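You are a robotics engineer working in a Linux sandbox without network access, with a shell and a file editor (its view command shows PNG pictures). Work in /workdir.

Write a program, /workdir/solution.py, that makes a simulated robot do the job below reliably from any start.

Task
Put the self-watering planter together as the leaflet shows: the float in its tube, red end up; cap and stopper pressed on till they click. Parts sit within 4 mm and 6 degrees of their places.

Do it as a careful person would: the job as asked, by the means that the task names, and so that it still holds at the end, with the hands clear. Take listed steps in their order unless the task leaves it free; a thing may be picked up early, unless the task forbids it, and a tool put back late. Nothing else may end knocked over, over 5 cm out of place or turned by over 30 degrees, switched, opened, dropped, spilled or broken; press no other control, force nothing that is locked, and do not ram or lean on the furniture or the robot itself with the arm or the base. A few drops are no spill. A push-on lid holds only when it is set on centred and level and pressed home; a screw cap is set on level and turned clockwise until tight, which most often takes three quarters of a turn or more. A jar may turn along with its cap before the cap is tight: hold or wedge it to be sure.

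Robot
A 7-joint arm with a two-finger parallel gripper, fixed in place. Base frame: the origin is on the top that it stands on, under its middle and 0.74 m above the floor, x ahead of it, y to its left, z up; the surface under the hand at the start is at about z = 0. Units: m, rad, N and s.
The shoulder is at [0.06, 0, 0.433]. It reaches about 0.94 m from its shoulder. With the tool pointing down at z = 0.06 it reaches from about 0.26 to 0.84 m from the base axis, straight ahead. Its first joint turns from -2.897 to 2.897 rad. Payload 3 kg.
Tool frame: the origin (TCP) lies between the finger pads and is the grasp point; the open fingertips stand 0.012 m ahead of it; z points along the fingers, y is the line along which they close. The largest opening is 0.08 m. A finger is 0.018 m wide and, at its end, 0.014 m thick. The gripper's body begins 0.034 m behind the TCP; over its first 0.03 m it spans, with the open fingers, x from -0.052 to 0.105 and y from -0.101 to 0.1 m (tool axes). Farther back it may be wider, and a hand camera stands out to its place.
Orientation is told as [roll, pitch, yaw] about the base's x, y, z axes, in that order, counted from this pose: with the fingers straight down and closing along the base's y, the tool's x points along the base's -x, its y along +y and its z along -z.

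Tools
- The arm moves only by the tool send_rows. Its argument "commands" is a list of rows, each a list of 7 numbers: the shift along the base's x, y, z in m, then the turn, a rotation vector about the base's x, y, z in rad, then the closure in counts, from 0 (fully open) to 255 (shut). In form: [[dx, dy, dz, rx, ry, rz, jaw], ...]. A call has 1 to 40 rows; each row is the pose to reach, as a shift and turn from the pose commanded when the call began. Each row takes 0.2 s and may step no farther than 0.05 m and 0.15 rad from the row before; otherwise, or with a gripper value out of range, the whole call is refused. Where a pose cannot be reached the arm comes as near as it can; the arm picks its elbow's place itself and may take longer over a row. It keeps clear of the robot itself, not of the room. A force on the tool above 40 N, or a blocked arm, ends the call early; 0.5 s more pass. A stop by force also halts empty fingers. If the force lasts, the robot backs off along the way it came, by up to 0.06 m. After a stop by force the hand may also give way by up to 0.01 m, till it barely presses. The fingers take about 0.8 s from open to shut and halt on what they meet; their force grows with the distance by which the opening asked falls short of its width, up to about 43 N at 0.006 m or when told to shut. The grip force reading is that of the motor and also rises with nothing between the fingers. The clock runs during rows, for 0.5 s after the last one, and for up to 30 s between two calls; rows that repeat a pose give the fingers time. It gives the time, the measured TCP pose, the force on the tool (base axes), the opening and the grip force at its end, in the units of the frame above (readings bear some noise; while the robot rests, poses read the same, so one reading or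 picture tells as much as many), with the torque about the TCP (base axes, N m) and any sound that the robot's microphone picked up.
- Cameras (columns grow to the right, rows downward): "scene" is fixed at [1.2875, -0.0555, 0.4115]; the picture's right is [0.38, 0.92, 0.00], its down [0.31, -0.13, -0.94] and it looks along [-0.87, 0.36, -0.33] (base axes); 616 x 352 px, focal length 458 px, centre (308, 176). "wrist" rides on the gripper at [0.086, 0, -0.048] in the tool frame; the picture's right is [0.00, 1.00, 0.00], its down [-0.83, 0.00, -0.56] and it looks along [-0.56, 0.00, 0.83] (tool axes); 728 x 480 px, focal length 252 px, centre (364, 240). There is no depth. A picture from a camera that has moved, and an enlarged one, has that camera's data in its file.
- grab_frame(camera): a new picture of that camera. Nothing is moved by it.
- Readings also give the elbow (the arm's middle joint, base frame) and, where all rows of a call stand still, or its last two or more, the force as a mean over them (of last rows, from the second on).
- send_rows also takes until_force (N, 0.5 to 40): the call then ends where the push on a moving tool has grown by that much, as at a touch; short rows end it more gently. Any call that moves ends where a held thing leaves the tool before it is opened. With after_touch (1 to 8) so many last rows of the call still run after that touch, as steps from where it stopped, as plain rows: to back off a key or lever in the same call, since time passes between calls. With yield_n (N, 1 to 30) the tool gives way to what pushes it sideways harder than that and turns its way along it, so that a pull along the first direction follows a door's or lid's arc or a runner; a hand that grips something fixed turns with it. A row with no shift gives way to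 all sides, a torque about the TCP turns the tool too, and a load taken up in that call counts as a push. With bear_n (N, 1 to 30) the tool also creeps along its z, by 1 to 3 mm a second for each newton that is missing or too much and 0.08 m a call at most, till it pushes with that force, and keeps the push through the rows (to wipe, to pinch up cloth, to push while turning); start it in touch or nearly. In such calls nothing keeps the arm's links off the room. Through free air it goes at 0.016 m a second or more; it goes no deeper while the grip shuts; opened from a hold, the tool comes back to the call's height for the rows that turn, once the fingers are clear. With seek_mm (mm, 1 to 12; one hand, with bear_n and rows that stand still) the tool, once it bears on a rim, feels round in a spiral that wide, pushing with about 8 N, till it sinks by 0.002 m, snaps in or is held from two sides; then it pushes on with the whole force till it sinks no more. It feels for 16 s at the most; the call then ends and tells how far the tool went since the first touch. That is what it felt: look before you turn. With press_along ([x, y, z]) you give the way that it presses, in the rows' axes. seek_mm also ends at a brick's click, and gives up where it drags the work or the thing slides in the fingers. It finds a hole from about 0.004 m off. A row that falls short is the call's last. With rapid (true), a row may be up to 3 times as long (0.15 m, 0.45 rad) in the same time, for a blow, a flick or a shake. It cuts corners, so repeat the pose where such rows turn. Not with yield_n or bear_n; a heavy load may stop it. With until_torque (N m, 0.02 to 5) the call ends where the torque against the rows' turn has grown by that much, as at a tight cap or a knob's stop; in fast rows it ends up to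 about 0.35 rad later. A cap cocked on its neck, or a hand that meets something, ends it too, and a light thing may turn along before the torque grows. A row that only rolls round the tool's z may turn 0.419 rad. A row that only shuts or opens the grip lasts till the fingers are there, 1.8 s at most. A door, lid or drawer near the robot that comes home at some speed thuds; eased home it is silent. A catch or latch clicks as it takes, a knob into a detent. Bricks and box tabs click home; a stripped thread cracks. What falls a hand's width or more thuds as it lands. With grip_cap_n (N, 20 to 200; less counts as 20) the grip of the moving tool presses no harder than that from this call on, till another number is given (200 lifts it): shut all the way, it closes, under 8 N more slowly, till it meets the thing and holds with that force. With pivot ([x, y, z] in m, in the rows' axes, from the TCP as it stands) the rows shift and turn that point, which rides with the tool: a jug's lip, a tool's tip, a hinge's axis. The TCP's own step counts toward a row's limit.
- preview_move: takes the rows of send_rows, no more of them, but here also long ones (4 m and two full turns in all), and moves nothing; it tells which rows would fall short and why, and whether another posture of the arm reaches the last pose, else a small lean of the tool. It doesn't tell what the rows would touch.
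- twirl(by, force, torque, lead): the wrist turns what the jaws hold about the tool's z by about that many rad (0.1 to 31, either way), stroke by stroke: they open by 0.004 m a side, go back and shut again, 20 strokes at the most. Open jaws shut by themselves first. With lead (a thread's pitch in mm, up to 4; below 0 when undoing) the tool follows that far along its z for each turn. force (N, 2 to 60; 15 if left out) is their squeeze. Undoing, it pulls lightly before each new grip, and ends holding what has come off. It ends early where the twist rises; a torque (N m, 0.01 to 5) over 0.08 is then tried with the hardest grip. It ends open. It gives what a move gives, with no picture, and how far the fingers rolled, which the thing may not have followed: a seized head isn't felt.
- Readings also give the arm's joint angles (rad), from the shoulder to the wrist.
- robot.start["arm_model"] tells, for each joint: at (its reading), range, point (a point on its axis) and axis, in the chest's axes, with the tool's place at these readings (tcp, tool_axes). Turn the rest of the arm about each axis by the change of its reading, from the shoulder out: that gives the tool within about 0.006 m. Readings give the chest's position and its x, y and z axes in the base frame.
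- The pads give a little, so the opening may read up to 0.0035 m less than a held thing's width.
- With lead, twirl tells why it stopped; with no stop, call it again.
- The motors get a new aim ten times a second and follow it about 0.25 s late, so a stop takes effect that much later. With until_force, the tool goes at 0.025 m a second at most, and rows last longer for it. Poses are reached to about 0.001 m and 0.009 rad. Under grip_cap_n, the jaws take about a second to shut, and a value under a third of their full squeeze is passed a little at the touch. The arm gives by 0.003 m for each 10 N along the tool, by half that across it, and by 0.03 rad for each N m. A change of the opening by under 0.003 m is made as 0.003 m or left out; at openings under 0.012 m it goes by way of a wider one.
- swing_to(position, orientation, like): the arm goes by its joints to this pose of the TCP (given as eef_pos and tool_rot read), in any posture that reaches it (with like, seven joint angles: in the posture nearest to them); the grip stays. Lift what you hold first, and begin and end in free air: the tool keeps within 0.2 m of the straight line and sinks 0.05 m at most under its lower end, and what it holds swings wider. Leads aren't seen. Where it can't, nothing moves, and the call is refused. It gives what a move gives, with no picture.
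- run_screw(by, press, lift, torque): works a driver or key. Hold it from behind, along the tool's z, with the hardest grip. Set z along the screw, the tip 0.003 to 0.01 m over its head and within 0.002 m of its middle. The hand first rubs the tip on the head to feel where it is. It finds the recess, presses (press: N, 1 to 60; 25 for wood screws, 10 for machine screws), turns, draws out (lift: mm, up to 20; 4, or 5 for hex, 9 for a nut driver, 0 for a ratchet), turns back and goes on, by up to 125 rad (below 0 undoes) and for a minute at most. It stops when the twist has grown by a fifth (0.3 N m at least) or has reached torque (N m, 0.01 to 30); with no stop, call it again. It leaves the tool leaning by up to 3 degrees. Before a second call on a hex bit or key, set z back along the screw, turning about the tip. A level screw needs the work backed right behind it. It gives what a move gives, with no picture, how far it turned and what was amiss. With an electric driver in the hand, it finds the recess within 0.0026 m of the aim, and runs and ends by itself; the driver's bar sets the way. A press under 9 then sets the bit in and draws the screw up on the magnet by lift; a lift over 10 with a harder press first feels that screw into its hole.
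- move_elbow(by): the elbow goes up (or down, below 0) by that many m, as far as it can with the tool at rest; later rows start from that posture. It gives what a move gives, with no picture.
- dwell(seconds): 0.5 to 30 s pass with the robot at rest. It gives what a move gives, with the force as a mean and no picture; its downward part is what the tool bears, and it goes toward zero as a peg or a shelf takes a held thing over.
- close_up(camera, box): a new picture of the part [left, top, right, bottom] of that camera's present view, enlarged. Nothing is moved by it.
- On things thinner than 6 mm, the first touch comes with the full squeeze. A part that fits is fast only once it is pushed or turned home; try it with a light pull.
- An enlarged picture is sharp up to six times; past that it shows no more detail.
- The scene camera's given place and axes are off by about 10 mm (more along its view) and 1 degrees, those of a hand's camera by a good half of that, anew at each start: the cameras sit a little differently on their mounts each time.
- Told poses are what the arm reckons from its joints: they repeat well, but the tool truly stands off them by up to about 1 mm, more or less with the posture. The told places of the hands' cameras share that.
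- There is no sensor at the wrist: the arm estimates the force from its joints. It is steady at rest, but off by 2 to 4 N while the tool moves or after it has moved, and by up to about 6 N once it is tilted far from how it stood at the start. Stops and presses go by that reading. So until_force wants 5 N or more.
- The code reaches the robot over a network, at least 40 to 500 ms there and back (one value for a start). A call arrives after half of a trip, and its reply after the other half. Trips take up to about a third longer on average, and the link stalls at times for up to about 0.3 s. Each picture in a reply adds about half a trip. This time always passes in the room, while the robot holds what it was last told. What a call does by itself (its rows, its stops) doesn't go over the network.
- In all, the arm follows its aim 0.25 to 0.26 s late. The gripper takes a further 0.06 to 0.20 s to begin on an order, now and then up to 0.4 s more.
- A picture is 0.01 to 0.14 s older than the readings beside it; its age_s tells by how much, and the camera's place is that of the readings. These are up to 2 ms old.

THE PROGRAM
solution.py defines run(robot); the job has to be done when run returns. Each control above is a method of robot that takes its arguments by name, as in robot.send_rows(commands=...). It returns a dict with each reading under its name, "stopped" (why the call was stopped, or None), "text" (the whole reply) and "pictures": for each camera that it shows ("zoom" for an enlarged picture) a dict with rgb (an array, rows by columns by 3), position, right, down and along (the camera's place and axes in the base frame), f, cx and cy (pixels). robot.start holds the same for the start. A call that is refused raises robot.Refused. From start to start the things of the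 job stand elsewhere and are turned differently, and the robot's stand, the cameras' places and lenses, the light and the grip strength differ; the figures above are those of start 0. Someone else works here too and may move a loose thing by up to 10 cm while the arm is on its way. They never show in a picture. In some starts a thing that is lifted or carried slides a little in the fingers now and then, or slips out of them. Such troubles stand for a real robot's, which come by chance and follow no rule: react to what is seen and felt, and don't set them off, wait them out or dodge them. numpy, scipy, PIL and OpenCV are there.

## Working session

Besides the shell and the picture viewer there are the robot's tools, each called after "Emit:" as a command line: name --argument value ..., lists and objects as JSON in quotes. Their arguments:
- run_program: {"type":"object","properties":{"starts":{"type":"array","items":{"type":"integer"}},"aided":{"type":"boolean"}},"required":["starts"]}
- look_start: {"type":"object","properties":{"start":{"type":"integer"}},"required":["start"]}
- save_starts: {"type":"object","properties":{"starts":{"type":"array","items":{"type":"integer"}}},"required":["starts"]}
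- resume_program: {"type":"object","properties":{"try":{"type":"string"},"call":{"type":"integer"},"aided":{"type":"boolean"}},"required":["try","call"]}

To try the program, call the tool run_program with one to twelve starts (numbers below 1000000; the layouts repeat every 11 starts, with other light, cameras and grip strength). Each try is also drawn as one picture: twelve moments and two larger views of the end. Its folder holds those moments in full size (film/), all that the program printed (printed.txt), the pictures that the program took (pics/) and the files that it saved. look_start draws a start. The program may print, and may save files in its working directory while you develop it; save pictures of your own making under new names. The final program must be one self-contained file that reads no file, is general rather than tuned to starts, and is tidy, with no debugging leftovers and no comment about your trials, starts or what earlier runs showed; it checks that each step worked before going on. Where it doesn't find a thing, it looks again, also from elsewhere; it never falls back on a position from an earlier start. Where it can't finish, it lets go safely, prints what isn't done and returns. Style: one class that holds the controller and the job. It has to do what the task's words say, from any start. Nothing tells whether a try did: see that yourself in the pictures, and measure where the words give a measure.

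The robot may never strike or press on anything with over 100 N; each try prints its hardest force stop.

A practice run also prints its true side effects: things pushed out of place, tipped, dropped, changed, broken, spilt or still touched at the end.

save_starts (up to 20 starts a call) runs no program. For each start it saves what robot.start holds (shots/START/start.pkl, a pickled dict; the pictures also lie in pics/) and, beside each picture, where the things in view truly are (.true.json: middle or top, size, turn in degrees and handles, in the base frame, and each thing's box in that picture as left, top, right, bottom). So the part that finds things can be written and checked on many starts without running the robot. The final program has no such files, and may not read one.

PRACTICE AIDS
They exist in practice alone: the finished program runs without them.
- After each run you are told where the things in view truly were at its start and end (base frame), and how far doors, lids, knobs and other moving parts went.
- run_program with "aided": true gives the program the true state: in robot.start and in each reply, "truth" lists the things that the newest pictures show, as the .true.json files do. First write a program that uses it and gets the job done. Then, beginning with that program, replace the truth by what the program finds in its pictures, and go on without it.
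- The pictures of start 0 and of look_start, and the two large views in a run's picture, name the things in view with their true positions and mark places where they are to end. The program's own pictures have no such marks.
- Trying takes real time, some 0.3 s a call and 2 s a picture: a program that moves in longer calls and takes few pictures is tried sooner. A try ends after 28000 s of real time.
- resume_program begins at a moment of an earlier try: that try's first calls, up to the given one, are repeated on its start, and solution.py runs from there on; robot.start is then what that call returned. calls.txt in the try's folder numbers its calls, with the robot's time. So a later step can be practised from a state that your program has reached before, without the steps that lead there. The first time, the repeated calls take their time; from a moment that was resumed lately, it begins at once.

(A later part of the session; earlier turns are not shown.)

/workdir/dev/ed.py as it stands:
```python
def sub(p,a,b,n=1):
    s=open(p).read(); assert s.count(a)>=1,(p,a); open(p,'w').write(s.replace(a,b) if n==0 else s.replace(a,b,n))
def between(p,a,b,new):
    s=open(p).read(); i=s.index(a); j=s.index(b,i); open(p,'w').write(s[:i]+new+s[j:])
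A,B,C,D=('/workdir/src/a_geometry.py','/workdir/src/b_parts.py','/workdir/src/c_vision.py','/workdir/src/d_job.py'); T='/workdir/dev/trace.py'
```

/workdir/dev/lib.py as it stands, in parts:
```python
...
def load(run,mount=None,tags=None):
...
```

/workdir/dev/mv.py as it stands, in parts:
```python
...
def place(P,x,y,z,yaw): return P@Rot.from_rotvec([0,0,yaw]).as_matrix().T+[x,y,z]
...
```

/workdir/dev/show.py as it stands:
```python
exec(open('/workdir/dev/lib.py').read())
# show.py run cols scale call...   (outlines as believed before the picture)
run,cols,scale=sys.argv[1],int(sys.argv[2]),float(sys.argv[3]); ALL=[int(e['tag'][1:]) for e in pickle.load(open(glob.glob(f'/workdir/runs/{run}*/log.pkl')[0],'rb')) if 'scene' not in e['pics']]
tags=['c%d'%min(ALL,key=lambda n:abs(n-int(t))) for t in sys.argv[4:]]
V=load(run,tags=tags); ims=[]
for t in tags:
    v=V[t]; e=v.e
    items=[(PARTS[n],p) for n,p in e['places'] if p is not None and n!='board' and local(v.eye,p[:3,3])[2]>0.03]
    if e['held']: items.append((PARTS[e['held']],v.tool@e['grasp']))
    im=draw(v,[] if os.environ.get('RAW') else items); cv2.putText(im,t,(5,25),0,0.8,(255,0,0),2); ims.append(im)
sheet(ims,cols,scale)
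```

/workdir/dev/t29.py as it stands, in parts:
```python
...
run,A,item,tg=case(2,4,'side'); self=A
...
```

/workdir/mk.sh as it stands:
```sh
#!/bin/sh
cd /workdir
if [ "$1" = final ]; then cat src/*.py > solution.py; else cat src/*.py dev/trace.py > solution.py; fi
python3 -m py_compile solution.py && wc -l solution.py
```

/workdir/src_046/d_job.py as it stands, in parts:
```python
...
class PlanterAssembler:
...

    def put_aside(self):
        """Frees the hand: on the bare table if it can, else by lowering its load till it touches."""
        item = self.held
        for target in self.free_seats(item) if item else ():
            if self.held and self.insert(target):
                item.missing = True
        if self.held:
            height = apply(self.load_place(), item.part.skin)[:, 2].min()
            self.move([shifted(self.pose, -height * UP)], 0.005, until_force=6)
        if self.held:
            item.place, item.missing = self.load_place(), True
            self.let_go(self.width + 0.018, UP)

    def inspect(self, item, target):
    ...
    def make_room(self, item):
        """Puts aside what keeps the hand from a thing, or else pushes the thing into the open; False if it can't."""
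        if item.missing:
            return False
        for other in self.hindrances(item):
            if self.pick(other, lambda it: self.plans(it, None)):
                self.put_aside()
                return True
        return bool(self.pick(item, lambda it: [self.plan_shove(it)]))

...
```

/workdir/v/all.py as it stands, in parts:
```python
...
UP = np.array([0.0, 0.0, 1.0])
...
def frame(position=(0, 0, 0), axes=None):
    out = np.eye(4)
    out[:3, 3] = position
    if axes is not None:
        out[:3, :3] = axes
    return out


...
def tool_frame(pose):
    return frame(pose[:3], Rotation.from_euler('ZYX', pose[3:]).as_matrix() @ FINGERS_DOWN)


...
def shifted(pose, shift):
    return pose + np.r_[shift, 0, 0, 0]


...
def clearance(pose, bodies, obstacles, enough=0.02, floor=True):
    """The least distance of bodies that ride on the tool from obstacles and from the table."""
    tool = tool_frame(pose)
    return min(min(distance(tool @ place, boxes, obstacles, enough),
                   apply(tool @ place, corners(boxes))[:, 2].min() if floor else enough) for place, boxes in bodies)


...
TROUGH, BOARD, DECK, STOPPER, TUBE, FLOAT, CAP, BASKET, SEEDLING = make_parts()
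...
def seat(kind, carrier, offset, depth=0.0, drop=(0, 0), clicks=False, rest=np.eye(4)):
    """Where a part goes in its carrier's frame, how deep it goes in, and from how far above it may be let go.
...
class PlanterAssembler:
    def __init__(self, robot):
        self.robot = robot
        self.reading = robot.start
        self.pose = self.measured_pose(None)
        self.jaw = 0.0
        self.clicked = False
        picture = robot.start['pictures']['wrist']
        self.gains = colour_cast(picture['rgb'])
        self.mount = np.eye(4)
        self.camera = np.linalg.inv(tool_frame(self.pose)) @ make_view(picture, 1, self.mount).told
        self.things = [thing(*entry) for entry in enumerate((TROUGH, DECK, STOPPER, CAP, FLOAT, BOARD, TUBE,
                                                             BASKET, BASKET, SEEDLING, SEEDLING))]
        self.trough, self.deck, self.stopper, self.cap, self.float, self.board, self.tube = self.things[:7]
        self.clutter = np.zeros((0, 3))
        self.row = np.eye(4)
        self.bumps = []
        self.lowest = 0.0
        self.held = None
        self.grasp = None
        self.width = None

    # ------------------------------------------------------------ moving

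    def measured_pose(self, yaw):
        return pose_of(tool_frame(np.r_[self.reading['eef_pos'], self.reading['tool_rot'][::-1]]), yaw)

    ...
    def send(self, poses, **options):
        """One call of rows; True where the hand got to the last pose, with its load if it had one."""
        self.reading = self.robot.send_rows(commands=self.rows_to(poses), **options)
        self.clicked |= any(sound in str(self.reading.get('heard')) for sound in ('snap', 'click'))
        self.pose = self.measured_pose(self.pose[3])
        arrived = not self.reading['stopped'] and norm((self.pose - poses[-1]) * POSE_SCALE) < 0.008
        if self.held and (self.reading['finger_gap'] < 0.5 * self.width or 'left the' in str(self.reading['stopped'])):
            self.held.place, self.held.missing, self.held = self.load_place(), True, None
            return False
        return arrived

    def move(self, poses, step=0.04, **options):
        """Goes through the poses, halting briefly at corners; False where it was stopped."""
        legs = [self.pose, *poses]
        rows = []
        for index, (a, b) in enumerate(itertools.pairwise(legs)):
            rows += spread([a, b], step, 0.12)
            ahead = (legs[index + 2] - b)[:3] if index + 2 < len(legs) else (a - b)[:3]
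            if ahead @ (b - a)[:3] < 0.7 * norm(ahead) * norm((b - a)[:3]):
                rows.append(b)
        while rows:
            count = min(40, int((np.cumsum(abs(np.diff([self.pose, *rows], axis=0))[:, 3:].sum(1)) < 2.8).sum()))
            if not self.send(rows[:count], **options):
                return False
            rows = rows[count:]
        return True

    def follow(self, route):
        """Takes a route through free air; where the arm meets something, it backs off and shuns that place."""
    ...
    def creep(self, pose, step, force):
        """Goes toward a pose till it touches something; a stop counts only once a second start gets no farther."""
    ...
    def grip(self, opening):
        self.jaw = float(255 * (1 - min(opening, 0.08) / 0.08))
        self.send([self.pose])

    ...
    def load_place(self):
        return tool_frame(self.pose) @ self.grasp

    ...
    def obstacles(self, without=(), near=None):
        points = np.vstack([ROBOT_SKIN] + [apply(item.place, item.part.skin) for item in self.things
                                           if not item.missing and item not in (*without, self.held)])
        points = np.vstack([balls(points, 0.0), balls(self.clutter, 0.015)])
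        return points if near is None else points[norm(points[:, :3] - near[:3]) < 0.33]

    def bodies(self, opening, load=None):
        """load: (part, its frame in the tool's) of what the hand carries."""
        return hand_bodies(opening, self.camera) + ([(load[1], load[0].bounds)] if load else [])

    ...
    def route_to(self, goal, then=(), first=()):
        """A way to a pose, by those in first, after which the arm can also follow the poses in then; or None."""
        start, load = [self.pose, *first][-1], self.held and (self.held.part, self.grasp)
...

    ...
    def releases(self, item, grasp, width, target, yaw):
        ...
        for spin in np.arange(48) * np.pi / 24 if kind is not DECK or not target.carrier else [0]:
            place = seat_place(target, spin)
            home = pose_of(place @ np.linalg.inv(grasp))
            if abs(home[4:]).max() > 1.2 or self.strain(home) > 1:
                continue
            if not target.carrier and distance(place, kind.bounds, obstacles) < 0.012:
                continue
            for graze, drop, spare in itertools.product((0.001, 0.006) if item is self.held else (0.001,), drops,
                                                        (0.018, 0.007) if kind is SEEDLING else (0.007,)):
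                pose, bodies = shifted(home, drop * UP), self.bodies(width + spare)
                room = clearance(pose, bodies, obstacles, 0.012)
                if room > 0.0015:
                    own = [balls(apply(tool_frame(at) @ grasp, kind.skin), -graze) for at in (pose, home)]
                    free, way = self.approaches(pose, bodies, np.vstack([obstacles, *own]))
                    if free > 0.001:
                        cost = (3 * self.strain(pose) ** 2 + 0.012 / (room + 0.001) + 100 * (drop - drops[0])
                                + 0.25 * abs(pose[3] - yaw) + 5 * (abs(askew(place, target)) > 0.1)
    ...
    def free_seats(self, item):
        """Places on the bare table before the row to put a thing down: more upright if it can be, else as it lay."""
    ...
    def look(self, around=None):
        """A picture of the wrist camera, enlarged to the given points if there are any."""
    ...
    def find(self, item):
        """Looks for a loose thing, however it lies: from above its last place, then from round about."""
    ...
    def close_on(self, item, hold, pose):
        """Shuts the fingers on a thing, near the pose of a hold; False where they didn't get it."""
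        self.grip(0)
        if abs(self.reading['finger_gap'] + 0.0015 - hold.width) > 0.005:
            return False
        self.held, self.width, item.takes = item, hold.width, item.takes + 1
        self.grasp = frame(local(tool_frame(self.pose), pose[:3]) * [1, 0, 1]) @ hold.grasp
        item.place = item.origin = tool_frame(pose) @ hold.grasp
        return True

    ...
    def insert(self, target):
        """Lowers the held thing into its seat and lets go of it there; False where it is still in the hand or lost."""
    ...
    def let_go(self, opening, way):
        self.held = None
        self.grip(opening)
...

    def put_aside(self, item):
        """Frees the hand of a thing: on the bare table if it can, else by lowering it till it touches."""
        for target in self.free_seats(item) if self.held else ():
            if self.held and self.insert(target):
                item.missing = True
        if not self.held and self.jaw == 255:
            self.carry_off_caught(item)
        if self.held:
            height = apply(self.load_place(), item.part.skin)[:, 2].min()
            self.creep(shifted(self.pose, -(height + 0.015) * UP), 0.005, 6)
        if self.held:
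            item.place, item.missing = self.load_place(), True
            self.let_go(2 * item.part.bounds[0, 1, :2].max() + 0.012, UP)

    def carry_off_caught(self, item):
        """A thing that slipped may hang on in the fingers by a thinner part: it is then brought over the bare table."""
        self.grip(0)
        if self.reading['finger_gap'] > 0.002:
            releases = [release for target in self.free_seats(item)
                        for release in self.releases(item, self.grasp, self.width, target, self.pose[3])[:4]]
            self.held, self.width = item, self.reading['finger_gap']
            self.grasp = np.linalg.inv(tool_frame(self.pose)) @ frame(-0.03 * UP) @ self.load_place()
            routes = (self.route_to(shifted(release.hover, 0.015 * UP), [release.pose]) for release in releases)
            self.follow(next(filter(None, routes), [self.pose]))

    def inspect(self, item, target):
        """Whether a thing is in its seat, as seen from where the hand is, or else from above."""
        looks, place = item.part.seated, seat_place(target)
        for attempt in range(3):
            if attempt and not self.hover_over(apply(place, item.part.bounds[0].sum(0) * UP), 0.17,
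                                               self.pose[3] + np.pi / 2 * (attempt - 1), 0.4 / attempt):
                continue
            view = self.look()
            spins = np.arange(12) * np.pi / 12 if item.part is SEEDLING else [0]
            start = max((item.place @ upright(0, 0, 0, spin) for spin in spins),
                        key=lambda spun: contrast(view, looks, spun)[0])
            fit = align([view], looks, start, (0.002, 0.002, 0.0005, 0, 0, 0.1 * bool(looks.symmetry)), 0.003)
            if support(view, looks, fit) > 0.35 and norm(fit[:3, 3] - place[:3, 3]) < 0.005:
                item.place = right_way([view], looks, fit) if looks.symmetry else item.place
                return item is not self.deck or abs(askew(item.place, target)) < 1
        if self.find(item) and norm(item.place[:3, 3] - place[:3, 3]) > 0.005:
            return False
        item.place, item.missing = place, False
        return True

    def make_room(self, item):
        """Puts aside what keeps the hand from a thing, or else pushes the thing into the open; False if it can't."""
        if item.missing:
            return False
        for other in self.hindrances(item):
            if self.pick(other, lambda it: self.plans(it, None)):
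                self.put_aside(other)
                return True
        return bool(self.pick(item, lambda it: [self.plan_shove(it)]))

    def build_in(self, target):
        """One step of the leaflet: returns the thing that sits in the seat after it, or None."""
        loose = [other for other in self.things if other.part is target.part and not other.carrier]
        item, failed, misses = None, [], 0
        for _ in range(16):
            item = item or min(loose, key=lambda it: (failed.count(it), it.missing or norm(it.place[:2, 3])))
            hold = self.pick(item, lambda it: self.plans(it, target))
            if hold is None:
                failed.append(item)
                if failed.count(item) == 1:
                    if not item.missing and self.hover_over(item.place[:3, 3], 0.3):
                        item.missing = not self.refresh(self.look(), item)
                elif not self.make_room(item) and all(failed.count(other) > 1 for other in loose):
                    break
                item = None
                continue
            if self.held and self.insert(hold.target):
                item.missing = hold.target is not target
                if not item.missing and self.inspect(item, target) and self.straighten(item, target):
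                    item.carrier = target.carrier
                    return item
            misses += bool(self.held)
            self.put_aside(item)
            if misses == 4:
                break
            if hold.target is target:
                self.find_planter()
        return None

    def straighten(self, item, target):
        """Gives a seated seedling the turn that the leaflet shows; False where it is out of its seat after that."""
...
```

View /workdir/v/a.png

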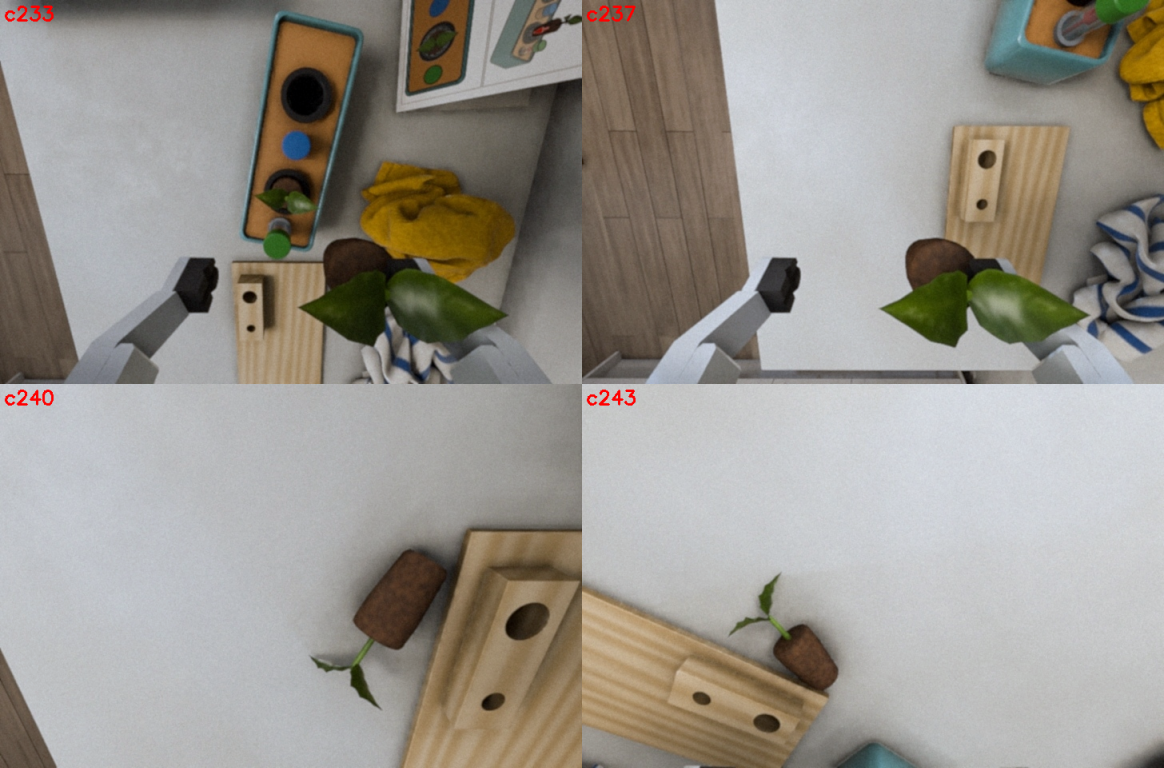

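```bash
cd /workdir; cat > /tmp/e.py <<'E'
exec(open('dev/ed.py').read())
between(D,'''    def put_aside(self, item):''','''    def inspect(''','''    def put_aside(self, item):
        """Frees the hand of a thing: on the bare table if it can, else by lowering it till it touches."""
        for target in self.free_seats(item) if self.held else ():
            if self.held and self.insert(target):
                item.missing = True
        if self.held:
            self.touch_down()
            self.let_go(self.width + 0.018, UP)
        elif self.jaw == 255:
            self.shed(item)

    def touch_down(self):
        item = self.held
        self.creep(np.r_[self.pose[:2], 0.02, self.pose[3:]], 0.005, 6)
        item.place, item.missing = self.load_place(), True

    def shed(self, item):
        """A thing that slipped may hang on in the fingers by a thinner part; it is tipped off on the bare table."""
        self.grip(0)
        if self.reading['finger_gap'] < 0.002:
            return
        releases = [release for target in self.free_seats(item)
                    for release in self.releases(item, self.grasp, self.width, target, self.pose[3])[:6]]
        self.held, self.width = item, self.reading['finger_gap']
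        self.grasp = np.linalg.inv(tool_frame(self.pose)) @ frame(-0.02 * UP) @ self.load_place()
        for release in releases:
            tipped = np.r_[release.pose[:2], release.hover[2], release.pose[3], -0.2, 0]
            route = (clearance(tipped, self.bodies(0.08), self.obstacles()) > 0.01
                     and self.route_to(shifted(release.hover, 0.015 * UP), [release.pose, tipped]))
            if route and self.follow(route):
                self.touch_down()
                self.held = None
                self.grip(0.08)
                self.move([tipped], 0.01, until_force=10)
            if not self.held:
                return
        self.touch_down()
        self.let_go(0.08, UP)

''')
E
python3 /tmp/e.py; ./mk.sh; awk 'length>120' src/*.py
```

```text
2224 solution.py
```

Emit:
resume_program --try "047_start226" --call 209 --aided true

```text
start 226: the program ran to its end; ended at 619 s after 27 calls; force stops 0; side effects: none; picture: runs/049_start226/film.png
truly, at the start (base frame, m): planter trough middle [0.305, 0.3, 0.035], turned -11.0 degrees; planter deck middle [0.012, 0.276, 0.012], turned 16.0 degrees; gauge tube middle [0.544, 0.229, 0.061], turned 0.0 degrees; gauge float middle [0.604, 0.229, 0.053], turned 0.0 degrees; net basket middle [0.534, 0.309, 0.032], turned 0.0 degrees; seedling plug middle [0.674, 0.31, 0.056], turned 0.0 degrees; net basket middle [0.606, 0.309, 0.032], turned 0.0 degrees; seedling plug middle [0.737, 0.31, 0.056], turned 0.0 degrees; filler stopper middle [0.734, 0.23, 0.021], turned 0.0 degrees; gauge cap middle [0.669, 0.23, 0.016], turned 0.0 degrees; seedling board middle [0.634, 0.274, 0.018], turned 0.0 degrees
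truly, at the end (base frame, m): planter trough middle [0.305, 0.3, 0.035], turned -11.0 degrees; planter deck middle [0.306, 0.3, 0.07], turned -11.0 degrees; gauge tube middle [0.412, 0.28, 0.062], turned -5.0 degrees; gauge float middle [0.411, 0.281, 0.058], turned 5.0 degrees; net basket middle [0.362, 0.29, 0.051], turned 72.0 degrees; seedling plug middle [0.361, 0.29, 0.079], turned -10.0 degrees; net basket middle [0.251, 0.311, 0.051], turned 4.0 degrees; seedling plug middle [0.252, 0.312, 0.079], turned -12.0 degrees; filler stopper middle [0.306, 0.3, 0.084], turned -4.0 degrees; gauge cap middle [0.412, 0.28, 0.111], turned 4.0 degrees; planter leaflet middle [0.041, 0.533, 0.133], turned 3.0 degrees; yellow t-shirt middle [0.426, 0.508, 0.032], its own corners (two of the hem, then the upper outer ends) [[0.431, 0.429, 0.001], [0.422, 0.501, 0.001], [0.524, 0.557, 0.001], [0.349, 0.453, 0.001]], the middle of its top edge [0.448, 0.592, 0.005], 20% lying open
```

```bash
cd /workdir; cat > dev/exp.py <<'E'
A.reading=A.robot._r.start; A.pose=A.measured_pose(3.14); A.jaw=255.0; A.held=None
item=[t for t in A.things if t.part is SEEDLING and not t.carrier][0]; item.origin=item.place
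A.width=0.0372; A.grasp=np.linalg.inv(tool_frame(np.array([0.734,0.312,0.067,3.138,0.66,0])))@item.place
item.place,item.missing=A.load_place(),True
A.put_aside(item); A.look(); A.find(item)
E
sed -i 's/for t,(p,c,m) in zip(A.things,S\[.things.\]): t.place/for t,(p,c,m) in zip(A.things,S["things"]): t.place/' dev/trace.py; ./mk.sh
```

```text
2224 solution.py
```

Emit:
resume_program --try "048_start226" --call 221 --aided true

```text
start 226: the program ran to its end; ended at 632 s after 18 calls; force stops 0; side effects: none; picture: runs/050_start226/film.png
truly, at the start (base frame, m): planter trough middle [0.305, 0.3, 0.035], turned -11.0 degrees; planter deck middle [0.012, 0.276, 0.012], turned 16.0 degrees; gauge tube middle [0.544, 0.229, 0.061], turned 0.0 degrees; gauge float middle [0.604, 0.229, 0.053], turned 0.0 degrees; net basket middle [0.534, 0.309, 0.032], turned 0.0 degrees; seedling plug middle [0.674, 0.31, 0.056], turned 0.0 degrees; net basket middle [0.606, 0.309, 0.032], turned 0.0 degrees; seedling plug middle [0.737, 0.31, 0.056], turned 0.0 degrees; filler stopper middle [0.734, 0.23, 0.021], turned 0.0 degrees; gauge cap middle [0.669, 0.23, 0.016], turned 0.0 degrees; seedling board middle [0.634, 0.274, 0.018], turned 0.0 degrees
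truly, at the end (base frame, m): planter trough middle [0.305, 0.3, 0.035], turned -11.0 degrees; planter deck middle [0.306, 0.3, 0.07], turned -11.0 degrees; gauge tube middle [0.412, 0.28, 0.062], turned -5.0 degrees; gauge float middle [0.411, 0.281, 0.058], turned 5.0 degrees; net basket middle [0.362, 0.29, 0.051], turned 72.0 degrees; seedling plug middle [0.361, 0.29, 0.079], turned -10.0 degrees; net basket middle [0.25, 0.311, 0.051], turned 4.0 degrees; seedling plug middle [0.53, 0.088, 0.047], turned -15.0 degrees; filler stopper middle [0.306, 0.3, 0.084], turned -4.0 degrees; gauge cap middle [0.412, 0.28, 0.111], turned 4.0 degrees; seedling board middle [0.634, 0.274, 0.018], turned 0.0 degrees
```

```bash
cd /workdir; cat runs/050_start226/trace.txt | grep -v "off \[" | cut -c1-150 | head -30; RAW=1 python3 dev/show.py 050_start226 2 0.8 $(python3 -c "
import pickle;print(' '.join(e['tag'][1:] for e in pickle.load(open('/workdir/runs/050_start226/log.pkl','rb'))[:2]))")
```

```text
   #210 t596 send_ [0.25  0.312 0.202] [2.94 0.67 0.  ] gap 0.0343 F [0.9, -1.5, -2.1] q [ 0.7  0.   0.4  2.8 -1.3  0.7 -0.5]    
   #212 t606 send_ [0.529 0.088 0.108] [2.88 0.66 0.  ] gap 0.0343 F [0.4, -0.6, -0.1] q [ 0.2  0.5  0.   2.4 -2.4  0.4 -0.3]    
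   #213 t609 send_ [0.528 0.088 0.058] [2.88 0.66 0.  ] gap 0.0343 F [0.9, -1.0, 2.1] q [ 0.2  0.7  0.   2.3 -2.5  0.5 -0.2] 6  row 13: touch 
   #214 t610 send_ [0.528 0.088 0.058] [2.88 0.66 0.  ] gap 0.0343 F [0.9, -0.8, 2.1] q [ 0.2  0.7  0.   2.3 -2.5  0.5 -0.2] 6  row 3: touch 
   #215 t612 send_ [0.528 0.088 0.058] [2.88 0.66 0.  ] gap 0.0796 F [1.2, -0.9, 1.1] q [ 0.2  0.7  0.   2.3 -2.5  0.5 -0.2]    
   #216 t615 send_ [0.529 0.087 0.093] [ 2.88 -0.2  -0.01] gap 0.0796 F [1.9, 1.2, -0.3] q [-0.6  0.7  0.6  2.2 -0.7  0.6 -2.3] 10   
   #218 t616 send_ [0.529 0.087 0.093] [ 2.88 -0.2  -0.01] gap 0.0796 F [1.8, 1.2, -0.2] q [-0.6  0.7  0.6  2.2 -0.7  0.6 -2.3]    
   #220 t620 send_ [0.47  0.105 0.223] [2.88 0.4  0.  ] gap 0.0796 F [1.7, 0.2, 1.0] q [-0.6  0.1  0.7  2.7 -1.5  0.2 -1.4]    
   #223 t625 send_ [0.532 0.089 0.182] [ 2.09 -0.   -0.  ] gap 0.0796 F [0.5, 0.6, 0.8] q [-0.6  0.4  0.7  2.4 -0.5  0.5 -1.5]    
   #226 t631 send_ [0.533 0.086 0.183] [-0. -0.  0.] gap 0.0796 F [1.4, -0.5, -0.4] q [-0.2  0.3  0.3  2.5 -0.2  0.4  0.3]    
locate 3 1 0.73 [0.531 0.089 0.048] 0
find #227 5.6s (True, 'seedling@[0.531 0.089 0.048] err[0.8 0.9 0.7] dyaw0.3 tilt0.5/0')
```

View /workdir/v/a.png

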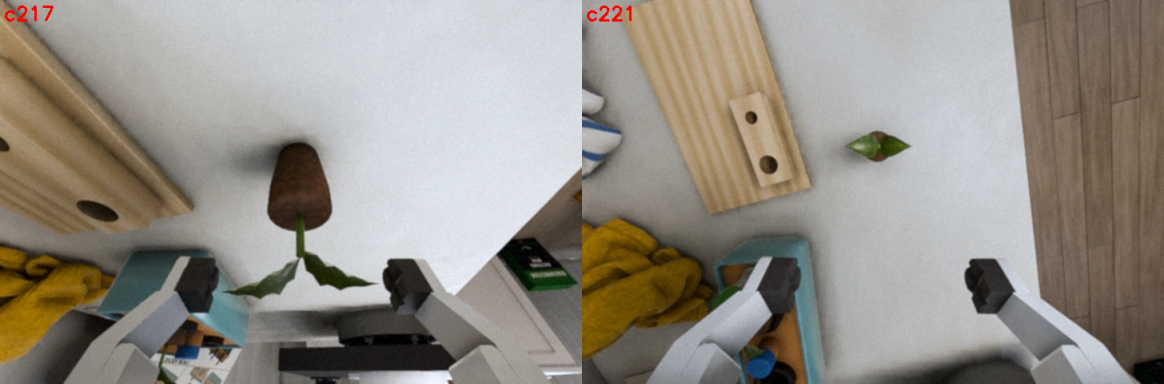

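```bash
cd /workdir; cat > dev/exp.py <<'E'
A.reading=A.robot._r.start; A.pose=A.measured_pose(3.14); A.jaw=255.0; A.held=None
item=[t for t in A.things if t.part is SEEDLING and not t.carrier][0]; item.origin=item.place
A.width=0.0372; A.grasp=np.linalg.inv(tool_frame(np.array([0.734,0.312,0.067,3.138,0.66,0])))@item.place
A.move([shifted(A.pose,[0,-0.12,0.0])],0.02)
A.grip(0.040); A.grip(0); A.look()
item.place,item.missing=A.load_place(),True
A.put_aside(item); A.look(); A.find(item)
E
./mk.sh
```

```text
2224 solution.py
```

Emit:
resume_program --try "048_start226" --call 219 --aided true

```text
start 226: the program ran to its end; ended at 607 s after 16 calls; force stops 0; side effects: none; picture: runs/051_start226/film.png
truly, at the start (base frame, m): planter trough middle [0.305, 0.3, 0.035], turned -11.0 degrees; planter deck middle [0.012, 0.276, 0.012], turned 16.0 degrees; gauge tube middle [0.544, 0.229, 0.061], turned 0.0 degrees; gauge float middle [0.604, 0.229, 0.053], turned 0.0 degrees; net basket middle [0.534, 0.309, 0.032], turned 0.0 degrees; seedling plug middle [0.674, 0.31, 0.056], turned 0.0 degrees; net basket middle [0.606, 0.309, 0.032], turned 0.0 degrees; seedling plug middle [0.737, 0.31, 0.056], turned 0.0 degrees; filler stopper middle [0.734, 0.23, 0.021], turned 0.0 degrees; gauge cap middle [0.669, 0.23, 0.016], turned 0.0 degrees; seedling board middle [0.634, 0.274, 0.018], turned 0.0 degrees
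truly, at the end (base frame, m): planter trough middle [0.305, 0.3, 0.035], turned -11.0 degrees; planter deck middle [0.306, 0.3, 0.07], turned -11.0 degrees; gauge tube middle [0.412, 0.28, 0.062], turned -5.0 degrees; gauge float middle [0.411, 0.281, 0.058], turned 5.0 degrees; net basket middle [0.362, 0.29, 0.051], turned 72.0 degrees; seedling plug middle [0.361, 0.29, 0.079], turned -10.0 degrees; net basket middle [0.25, 0.311, 0.051], turned 4.0 degrees; seedling plug middle [0.682, 0.16, 0.02], turned -68.0 degrees; filler stopper middle [0.306, 0.3, 0.084], turned -4.0 degrees; gauge cap middle [0.412, 0.28, 0.111], turned 4.0 degrees; seedling board middle [0.634, 0.274, 0.018], turned 0.0 degrees; tea towel middle [0.732, 0.505, 0.023], its own corners [[0.594, 0.516, 0.001], [0.739, 0.437, 0.001], [0.84, 0.577, 0.001], [0.701, 0.584, 0.012]], 23% lying open
```

```bash
cd /workdir; cat runs/051_start226/trace.txt | grep -v "off \[" | sed -E 's/ q \[[^]]*\]//' | cut -c1-150 | head -30; RAW=1 python3 dev/show.py 051_start226 3 0.6 $(python3 -c "
import pickle;print(' '.join(e['tag'][1:] for e in pickle.load(open('/workdir/runs/051_start226/log.pkl','rb'))[:3]))")
```

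```text
   #210 t585 send_ [0.734 0.192 0.107] [-3.14  0.66 -0.  ] gap 0.0343 F [1.5, -0.8, -1.0]    
   #211 t586 send_ [0.734 0.192 0.107] [-3.14  0.66 -0.  ] gap 0.0402 F [1.4, -0.7, -0.8]    
   #212 t588 send_ [0.734 0.192 0.107] [-3.14  0.66 -0.  ] gap 0.0 F [1.5, -0.8, -0.8]    
   #214 t589 send_ [0.734 0.192 0.107] [-3.14  0.66 -0.  ] gap 0.0 F [1.4, -0.9, -0.8]    
   #216 t591 send_ [0.734 0.192 0.107] [-3.14  0.66 -0.  ] gap 0.08 F [1.4, -0.9, -0.8]    
   #218 t594 send_ [0.676 0.193 0.223] [3.14 0.4  0.  ] gap 0.08 F [1.9, 0.1, 0.5]    
   #221 t600 send_ [0.682 0.163 0.174] [ 2.09 -0.    0.  ] gap 0.08 F [1.5, 0.3, 1.2]    
   #224 t606 send_ [0.684 0.161 0.173] [0. 0. 0.] gap 0.08 F [2.1, -1.0, -0.1]    
locate 3 3 0.58 [0.682 0.161 0.021] 82
find #225 5.4s (True, 'seedling@[0.682 0.161 0.021] err[0.2 1.1 0.8] dyaw-3.9 tilt81.6/84')
```

View /workdir/v/a.png

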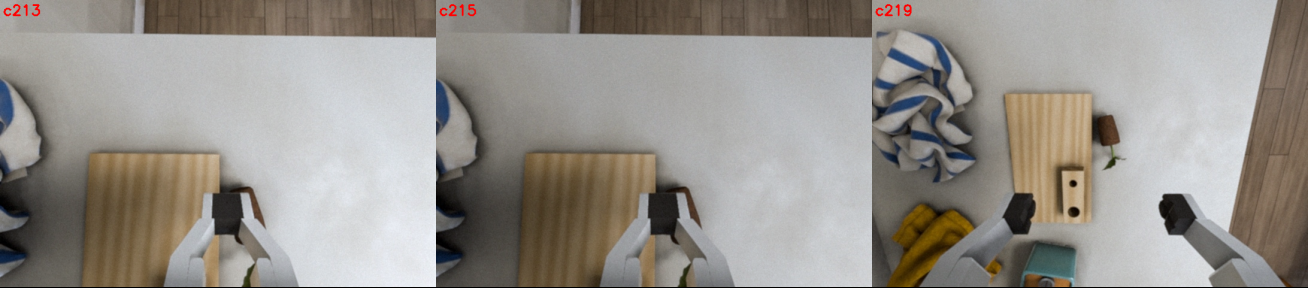

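```bash
cd /workdir; cat > dev/exp.py <<'E'
A.reading=A.robot._r.start; A.pose=A.measured_pose(3.14); A.jaw=255.0; A.held=None
item=[t for t in A.things if t.part is SEEDLING and not t.carrier][0]; item.origin=item.place
A.width=0.0372; A.grasp=np.linalg.inv(tool_frame(np.array([0.734,0.312,0.067,3.138,0.66,0])))@item.place
A.move([shifted(A.pose,[0,-0.17,0.0])],0.02)
A.move([np.r_[A.pose[:2],0.0585,A.pose[3:]]],0.01)
A.grip(0.05); A.move([shifted(A.pose,[0.002,0,0.011])],0.01); A.grip(0); A.move([shifted(A.pose,[0,0,0.04])],0.01); A.look()
item.place,item.missing=A.load_place(),True
A.put_aside(item); A.look(); A.find(item)
E
./mk.sh
```

```text
2224 solution.py
```

Emit:
resume_program --try "048_start226" --call 219 --aided true

```text
start 226: the program ran to its end; ended at 680 s after 49 calls; force stops 0; side effects: none; picture: runs/052_start226/film.png
truly, at the start (base frame, m): planter trough middle [0.305, 0.3, 0.035], turned -11.0 degrees; planter deck middle [0.012, 0.276, 0.012], turned 16.0 degrees; gauge tube middle [0.544, 0.229, 0.061], turned 0.0 degrees; gauge float middle [0.604, 0.229, 0.053], turned 0.0 degrees; net basket middle [0.534, 0.309, 0.032], turned 0.0 degrees; seedling plug middle [0.674, 0.31, 0.056], turned 0.0 degrees; net basket middle [0.606, 0.309, 0.032], turned 0.0 degrees; seedling plug middle [0.737, 0.31, 0.056], turned 0.0 degrees; filler stopper middle [0.734, 0.23, 0.021], turned 0.0 degrees; gauge cap middle [0.669, 0.23, 0.016], turned 0.0 degrees; seedling board middle [0.634, 0.274, 0.018], turned 0.0 degrees
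truly, at the end (base frame, m): planter trough middle [0.305, 0.3, 0.035], turned -11.0 degrees; planter deck middle [0.306, 0.3, 0.07], turned -11.0 degrees; gauge tube middle [0.412, 0.28, 0.062], turned -5.0 degrees; gauge float middle [0.411, 0.281, 0.058], turned 5.0 degrees; net basket middle [0.362, 0.29, 0.051], turned 72.0 degrees; seedling plug middle [0.361, 0.29, 0.079], turned -10.0 degrees; net basket middle [0.25, 0.311, 0.051], turned 4.0 degrees; seedling plug middle [0.442, 0.039, 0.02], turned -58.0 degrees; filler stopper middle [0.306, 0.3, 0.084], turned -4.0 degrees; gauge cap middle [0.412, 0.28, 0.111], turned 4.0 degrees; seedling board middle [0.634, 0.274, 0.018], turned 0.0 degrees
```

```bash
cd /workdir; cat runs/052_start226/trace.txt | grep -v "off \[" | sed -E 's/ q \[[^]]*\]//' | cut -c1-150 | head -30; RAW=1 python3 dev/show.py 052_start226 3 0.6 $(python3 -c "
import pickle;print(' '.join(e['tag'][1:] for e in pickle.load(open('/workdir/runs/052_start226/log.pkl','rb'))[:3]))")
```

```text
   #210 t586 send_ [0.734 0.142 0.107] [-3.14  0.66 -0.  ] gap 0.0343 F [0.9, -0.9, 0.1]    
   #211 t588 send_ [0.734 0.142 0.058] [-3.14  0.66 -0.  ] gap 0.0343 F [0.1, -1.9, 0.3]    
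   #212 t589 send_ [0.734 0.142 0.058] [-3.14  0.66 -0.  ] gap 0.0503 F [0.0, -1.9, 0.6]    
   #213 t590 send_ [0.737 0.142 0.07 ] [-3.14  0.66 -0.  ] gap 0.0503 F [0.1, -1.4, 0.5]    
   #214 t596 send_ [0.737 0.142 0.07 ] [-3.14  0.66 -0.  ] gap 0.0101 F [0.4, -0.8, 1.5]    
   #215 t598 send_ [0.736 0.142 0.11 ] [-3.14  0.66 -0.  ] gap 0.0101 F [0.3, -1.2, -0.6]    
   #217 t599 send_ [0.736 0.142 0.109] [-3.14  0.66 -0.  ] gap 0.0101 F [0.3, -1.2, -0.6]    
   #218 preview 5 rows: row 2, 3, 4, 5 (row 2: joint 6 at its end (1 is at the shoulder); short by 0.103 m and 0.0 rad; another posture of the arm rea
   #219 preview 5 rows: row 2, 3, 4, 5 (row 2: joint 6 at its end (1 is at the shoulder); short by 0.103 m and 0.0 rad; another posture of the arm rea
   #220 preview 7 rows: row 3, 4, 5, 6, 7 (row 3: joint 6 at its end (1 is at the shoulder); short by 0.102 m and 0.0 rad; another posture of the arm 
   #222 t608 send_ [0.528 0.087 0.108] [3.14 0.66 0.  ] gap 0.0094 F [0.7, -0.9, -0.8]    
   #223 t611 send_ [0.529 0.087 0.07 ] [3.14 0.67 0.  ] gap 0.0094 F [-0.3, -1.3, 0.8] 6  row 11: touch 
   #224 t612 send_ [0.529 0.086 0.07 ] [3.14 0.66 0.  ] gap 0.0094 F [-0.5, -0.8, 0.7] 6  row 3: touch 
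   #225 t614 send_ [0.528 0.087 0.07 ] [ 3.13  0.66 -0.  ] gap 0.08 F [-0.4, -1.1, -0.2]    
   #226 t617 send_ [0.528 0.087 0.093] [-3.14 -0.2  -0.  ] gap 0.08 F [0.4, 0.1, -0.4] 10   
   #228 t618 send_ [0.529 0.087 0.093] [-3.14 -0.2   0.  ] gap 0.08 F [0.4, 0.2, -0.5]    
   #230 t623 send_ [0.472 0.103 0.223] [ 2.88  0.4  -0.  ] gap 0.08 F [0.6, 0.8, -0.4]    
   #233 t630 send_ [ 0.359 -0.051  0.161] [ 1.84 -0.4  -0.  ] gap 0.08 F [0.6, 0.5, 0.4]    
   #236 t637 send_ [ 0.374 -0.002  0.17 ] [-0.26  0.2   0.  ] gap 0.08 F [2.2, 0.7, -1.1]    
locate 3 3 0.11 [0.343 0.007 0.018] 93
   #239 t644 send_ [ 0.591 -0.092  0.223] [-0.26  0.4  -0.  ] gap 0.08 F [2.6, -0.6, -0.6]    
   #242 t649 send_ [ 0.699 -0.02   0.174] [-0.26  0.    0.  ] gap 0.08 F [1.1, 0.4, -0.8]  thud  
   #245 t655 send_ [ 0.699 -0.017  0.173] [1.83 0.   0.  ] gap 0.08 F [1.1, 0.2, 0.4]    
locate 3 4 0.08 [0.718 0.006 0.018] 93
   #248 t663 send_ [0.677 0.146 0.223] [ 1.83  0.39 -0.  ] gap 0.08 F [0.3, -0.9, 0.5]    
   #251 t668 send_ [0.356 0.145 0.222] [1.83 0.4  0.  ] gap 0.08 F [1.0, -1.5, 0.2]    
   #254 t673 send_ [0.442 0.042 0.174] [1.83 0.   0.  ] gap 0.08 F [2.6, 0.3, -0.4]    
   #257 t679 send_ [0.443 0.039 0.173] [ 0. -0.  0.] gap 0.08 F [0.9, 0.5, -0.1]    
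locate 3 2 0.56 [0.442 0.041 0.019] 86
find #258 19.6s (True, 'seedling@[0.442 0.041 0.019] err[-0.3  2.1 -1.2] dyaw3.9 tilt86.3/84')
```

View /workdir/v/a.png

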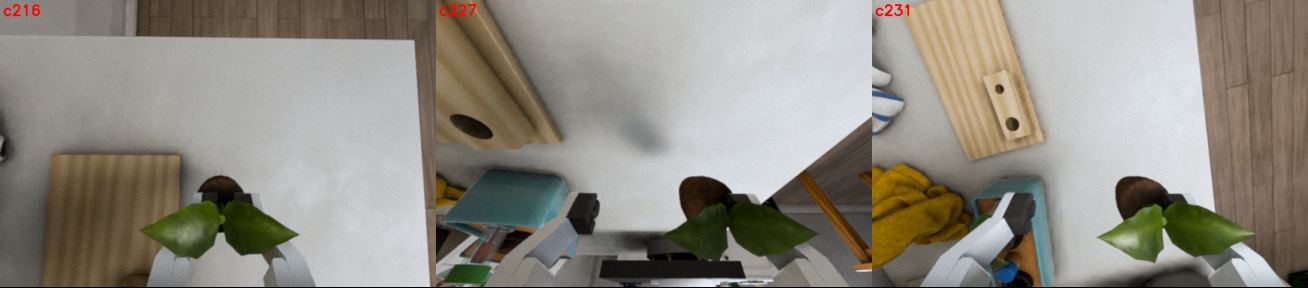

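```bash
cd /workdir; cat > /tmp/e.py <<'E'
exec(open('dev/ed.py').read())
between(D,'''    def put_aside(self, item):''','''    def inspect(''','''    def put_aside(self):
        """Frees the hand: on the bare table if it can, else by lowering its load till it touches."""
        item = self.held
        for target in self.free_seats(item) if item else ():
            if self.held and self.insert(target):
                item.missing = True
        if self.held:
            self.creep(np.r_[self.pose[:2], 0.02, self.pose[3:]], 0.005, 6)
        if self.held:
            item.place, item.missing = self.load_place(), True
            self.let_go(self.width + 0.018, UP)

''')
sub(D,'self.put_aside(other)','self.put_aside()'); sub(D,'self.put_aside(item)','self.put_aside()')
between(D,'''        if self.held and (self.reading['finger_gap'] < 0.5 * self.width''','''    def move(''','''        if self.held and (self.reading['finger_gap'] < 0.5 * self.pinch or 'left the' in str(self.reading['stopped'])):
            self.note_slip()
            return False
        return arrived

    def note_slip(self):
        """A load that slid from the pads is gone, unless it hangs on by a thinner part, as a seedling by its stem."""
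        self.reading = self.robot.dwell(seconds=1)
        self.pinch = self.reading['finger_gap']
        if self.pinch > 0.003:
            self.grasp = np.linalg.inv(tool_frame(self.pose)) @ frame(-0.012 * UP) @ self.load_place()
        else:
            self.held.place, self.held.missing, self.held = self.load_place(), True, None

''')
sub(D,'''        self.width = None
''','''        self.width = None
        self.pinch = None
''')
sub(D,'''        self.held, self.width, item.takes = item, hold.width, item.takes + 1
''','''        self.held, self.width, self.pinch = item, hold.width, self.reading['finger_gap']
        item.takes += 1
''')
sub(D,"(0.018, 0.007) if kind is SEEDLING","(0.018, 0.007, 0.035) if kind is SEEDLING")
E
python3 /tmp/e.py; awk 'length>120' src/*.py
cat > dev/exp.py <<'E'
A.reading=A.robot._r.start; A.pose=A.measured_pose(3.14); A.jaw=255.0; A.held=None
item=[t for t in A.things if t.part is SEEDLING and not t.carrier][0]; item.origin=item.place
A.width=0.0372; A.grasp=np.linalg.inv(tool_frame(np.array([0.734,0.312,0.067,3.138,0.66,0])))@item.place
A.move([shifted(A.pose,[0,-0.17,0.0])],0.02)
A.move([np.r_[A.pose[:2],0.0585,A.pose[3:]]],0.01)
A.grip(0.05); A.move([shifted(A.pose,[0.002,0,0.011])],0.01); A.grip(0)
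A.held,A.pinch=item,0.034
A.move([shifted(A.pose,[0,0,0.04])],0.01); A.look()
basket=min([t for t in A.things if t.part is BASKET],key=lambda t:t.place[0,3])
target=seat(SEEDLING,basket,(0,0,0.004),0.042,(0,0.0045))
A.insert(target); A.inspect(item,target); A.straighten(item,target)
E
./mk.sh
```

```text
2208 solution.py
```

Emit:
resume_program --try "048_start226" --call 219 --aided true

```text
start 226: the program ran to its end; ended at 761 s after 87 calls; force stops 0; side effects: none; picture: runs/053_start226/film.png
truly, at the start (base frame, m): planter trough middle [0.305, 0.3, 0.035], turned -11.0 degrees; planter deck middle [0.012, 0.276, 0.012], turned 16.0 degrees; gauge tube middle [0.544, 0.229, 0.061], turned 0.0 degrees; gauge float middle [0.604, 0.229, 0.053], turned 0.0 degrees; net basket middle [0.534, 0.309, 0.032], turned 0.0 degrees; seedling plug middle [0.674, 0.31, 0.056], turned 0.0 degrees; net basket middle [0.606, 0.309, 0.032], turned 0.0 degrees; seedling plug middle [0.737, 0.31, 0.056], turned 0.0 degrees; filler stopper middle [0.734, 0.23, 0.021], turned 0.0 degrees; gauge cap middle [0.669, 0.23, 0.016], turned 0.0 degrees; seedling board middle [0.634, 0.274, 0.018], turned 0.0 degrees
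truly, at the end (base frame, m): planter trough middle [0.293, 0.281, 0.035], turned -5.0 degrees; planter deck middle [0.292, 0.28, 0.07], turned -5.0 degrees; gauge tube middle [0.399, 0.271, 0.062], turned -1.0 degrees; gauge float middle [0.399, 0.272, 0.058], turned 13.0 degrees; net basket middle [0.348, 0.276, 0.051], turned 78.0 degrees; seedling plug middle [0.347, 0.277, 0.079], turned -4.0 degrees; net basket middle [0.183, 0.262, 0.088], turned 75.0 degrees; seedling plug middle [0.228, 0.282, 0.054], turned 174.0 degrees; filler stopper middle [0.292, 0.28, 0.084], turned 2.0 degrees; gauge cap middle [0.399, 0.271, 0.111], turned 8.0 degrees; seedling board middle [0.634, 0.274, 0.018], turned 0.0 degrees; tea towel middle [0.732, 0.505, 0.023], its own corners [[0.594, 0.516, 0.001], [0.739, 0.437, 0.001], [0.84, 0.577, 0.001], [0.701, 0.584, 0.012]], 23% lying open; yellow t-shirt middle [0.426, 0.508, 0.032], its own corners (two of the hem, then the upper outer ends) [[0.431, 0.429, 0.001], [0.422, 0.501, 0.001], [0.524, 0.557, 0.001], [0.349, 0.453, 0.001]], the middle of its top edge [0.448, 0.592, 0.005], 20% lying open
```

```bash
cd /workdir; cat runs/053_start226/trace.txt | grep -v "off \[" | sed -E 's/ q \[[^]]*\]//' | cut -c1-150 | head -40; python3 dev/show.py 053_start226 3 0.6 $(python3 -c "
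import pickle;print(' '.join(e['tag'][1:] for e in pickle.load(open('/workdir/runs/053_start226/log.pkl','rb'))[:3]))")
```

```text
   #210 t586 send_ [0.734 0.142 0.107] [-3.14  0.66 -0.  ] gap 0.0343 F [0.9, -1.0, 0.0]    
   #211 t588 send_ [0.734 0.142 0.058] [-3.14  0.66 -0.  ] gap 0.0343 F [-0.2, -1.8, 0.2]    
   #212 t589 send_ [0.734 0.142 0.058] [-3.14  0.66 -0.  ] gap 0.0503 F [-0.2, -1.8, 0.4]    
   #213 t590 send_ [0.737 0.142 0.07 ] [-3.14  0.66 -0.  ] gap 0.0503 F [-0.6, -1.2, 0.3]    
   #214 t596 send_ [0.737 0.142 0.07 ] [-3.14  0.66 -0.  ] gap 0.0101 F [-0.4, -1.3, 0.5]    
   #215 t598 send_ [0.737 0.142 0.11 ] [-3.14  0.66 -0.  ] gap 0.0101 F [1.0, -1.2, 0.0]    
   #216 t599 dwell [0.737 0.142 0.109] [-3.14  0.66 -0.  ] gap 0.0101 F [1.0, -1.2, 0.0]    
low_way #217 0.7s [[0.74, -0.01, 0.11, 3.15], [0.33, 0.14, 0.11, 2.98]]
   #218 preview 9 rows: row 2, 3, 4 (row 2: joint 6 at its end (1 is at the shoulder); short by 0.347 m and 0.14 rad; another posture of the arm reach
   #220 t615 send_ [0.25  0.313 0.169] [ 2.94  0.66 -0.  ] gap 0.0094 F [1.0, 0.2, 0.1]    
sight_load #221 0.4s ('seedling@[0.251 0.316 0.14 ] err[-1.2  1.2 -7.6] dyaw-1.0 tilt2.7/4', np.float64(0.6))
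sight_planter #221 0.1s (np.True_, 'deck@[0.307 0.301 0.07 ] err[0.8 1.4 0.3] dyaw-0.0 tilt0.0/0')
   #222 t618 send_ [0.25  0.309 0.154] [3.01 0.71 0.01] gap 0.0094 F [-0.5, -1.0, -0.7] 15   
   #223 t623 send_ [0.251 0.309 0.106] [3.   0.72 0.  ] gap 0.0094 F [-0.1, -0.7, -0.2] 6   
lower #223 0.0s (True, 'seedling', array([ 0.6, -0. , -2.8]), 0, array([3.  , 0.71, 0.01]))
   #224 t625 send_ [0.251 0.311 0.107] [ 3.   0.7 -0. ] gap 0.0722 F [0.2, 2.8, 1.0]    
   #225 t627 send_ [0.213 0.317 0.157] [3.   0.71 0.  ] gap 0.0725 F [-0.3, -1.6, -0.5]    
insert #225 6.0s (True, 'seedling')
   #228 t630 send_ [0.194 0.329 0.218] [ 2.88  0.4  -0.  ] gap 0.0725 F [1.4, 0.4, -0.5]    
   #231 t636 send_ [0.241 0.295 0.234] [-2.09  0.    0.01] gap 0.0725 F [0.6, 0.1, 0.2]    
   #233 t638 send_ [0.241 0.295 0.234] [-2.09  0.    0.01] gap 0.0796 F [0.6, 0.1, 0.0]    
   #235 t643 send_ [0.194 0.33  0.223] [ 2.88  0.4  -0.01] gap 0.0796 F [1.3, 1.0, 0.1]    
   #238 t648 send_ [0.253 0.314 0.235] [2.88 0.   0.  ] gap 0.0796 F [1.6, 0.4, 0.0]    
   #241 t654 send_ [0.254 0.312 0.234] [0.78 0.   0.  ] gap 0.0796 F [1.2, 1.1, -0.7]    
locate 3 1 0.01 [0.258 0.315 0.08 ] 0
   #244 t660 send_ [0.298 0.194 0.223] [ 0.79  0.4  -0.  ] gap 0.0796 F [1.0, 0.5, 0.7]    
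   #247 t666 send_ [0.215 0.351 0.173] [ 1.05 -0.    0.  ] gap 0.0796 F [1.3, -1.5, 0.1]    
   #250 t672 send_ [0.212 0.353 0.173] [ 2.88  0.   -0.  ] gap 0.0796 F [2.5, 0.5, -0.5]    
locate 3 1 0.13 [0.204 0.3   0.082] 54
   #253 t679 send_ [0.354 0.329 0.223] [2.88 0.4  0.  ] gap 0.0796 F [1.2, -1.2, 0.3]    
   #256 t684 send_ [0.276 0.296 0.265] [2.62 0.   0.  ] gap 0.0796 F [1.1, 0.6, 0.8]    
   #259 t690 send_ [0.278 0.294 0.265] [ 0.78 -0.   -0.  ] gap 0.0796 F [1.1, 1.3, 0.8]    
locate 3 1 0.46 [0.229 0.282 0.055] 5
   #262 t696 send_ [0.138 0.355 0.222] [0.79 0.4  0.  ] gap 0.0796 F [1.7, -0.3, 0.0]    
   #265 t701 send_ [0.315 0.411 0.223] [-0.    0.39  0.  ] gap 0.0796 F [1.6, 0.5, -0.7]    
   #268 t707 send_ [0.368 0.225 0.173] [ 0.52  0.   -0.  ] gap 0.0796 F [1.8, -1.0, 0.9]    
   #271 t713 send_ [0.367 0.226 0.174] [2.36 0.   0.  ] gap 0.0796 F [2.0, -0.1, 0.4]    
locate 3 2 0.06 [0.311 0.244 0.083] 79
   #274 t720 send_ [0.45  0.136 0.222] [ 2.35  0.4  -0.  ] gap 0.0796 F [1.4, -0.9, 1.1]    
   #277 t726 send_ [0.014 0.197 0.205] [1.57 0.6  0.  ] gap 0.0796 F [0.9, -1.5, 1.9]    
```

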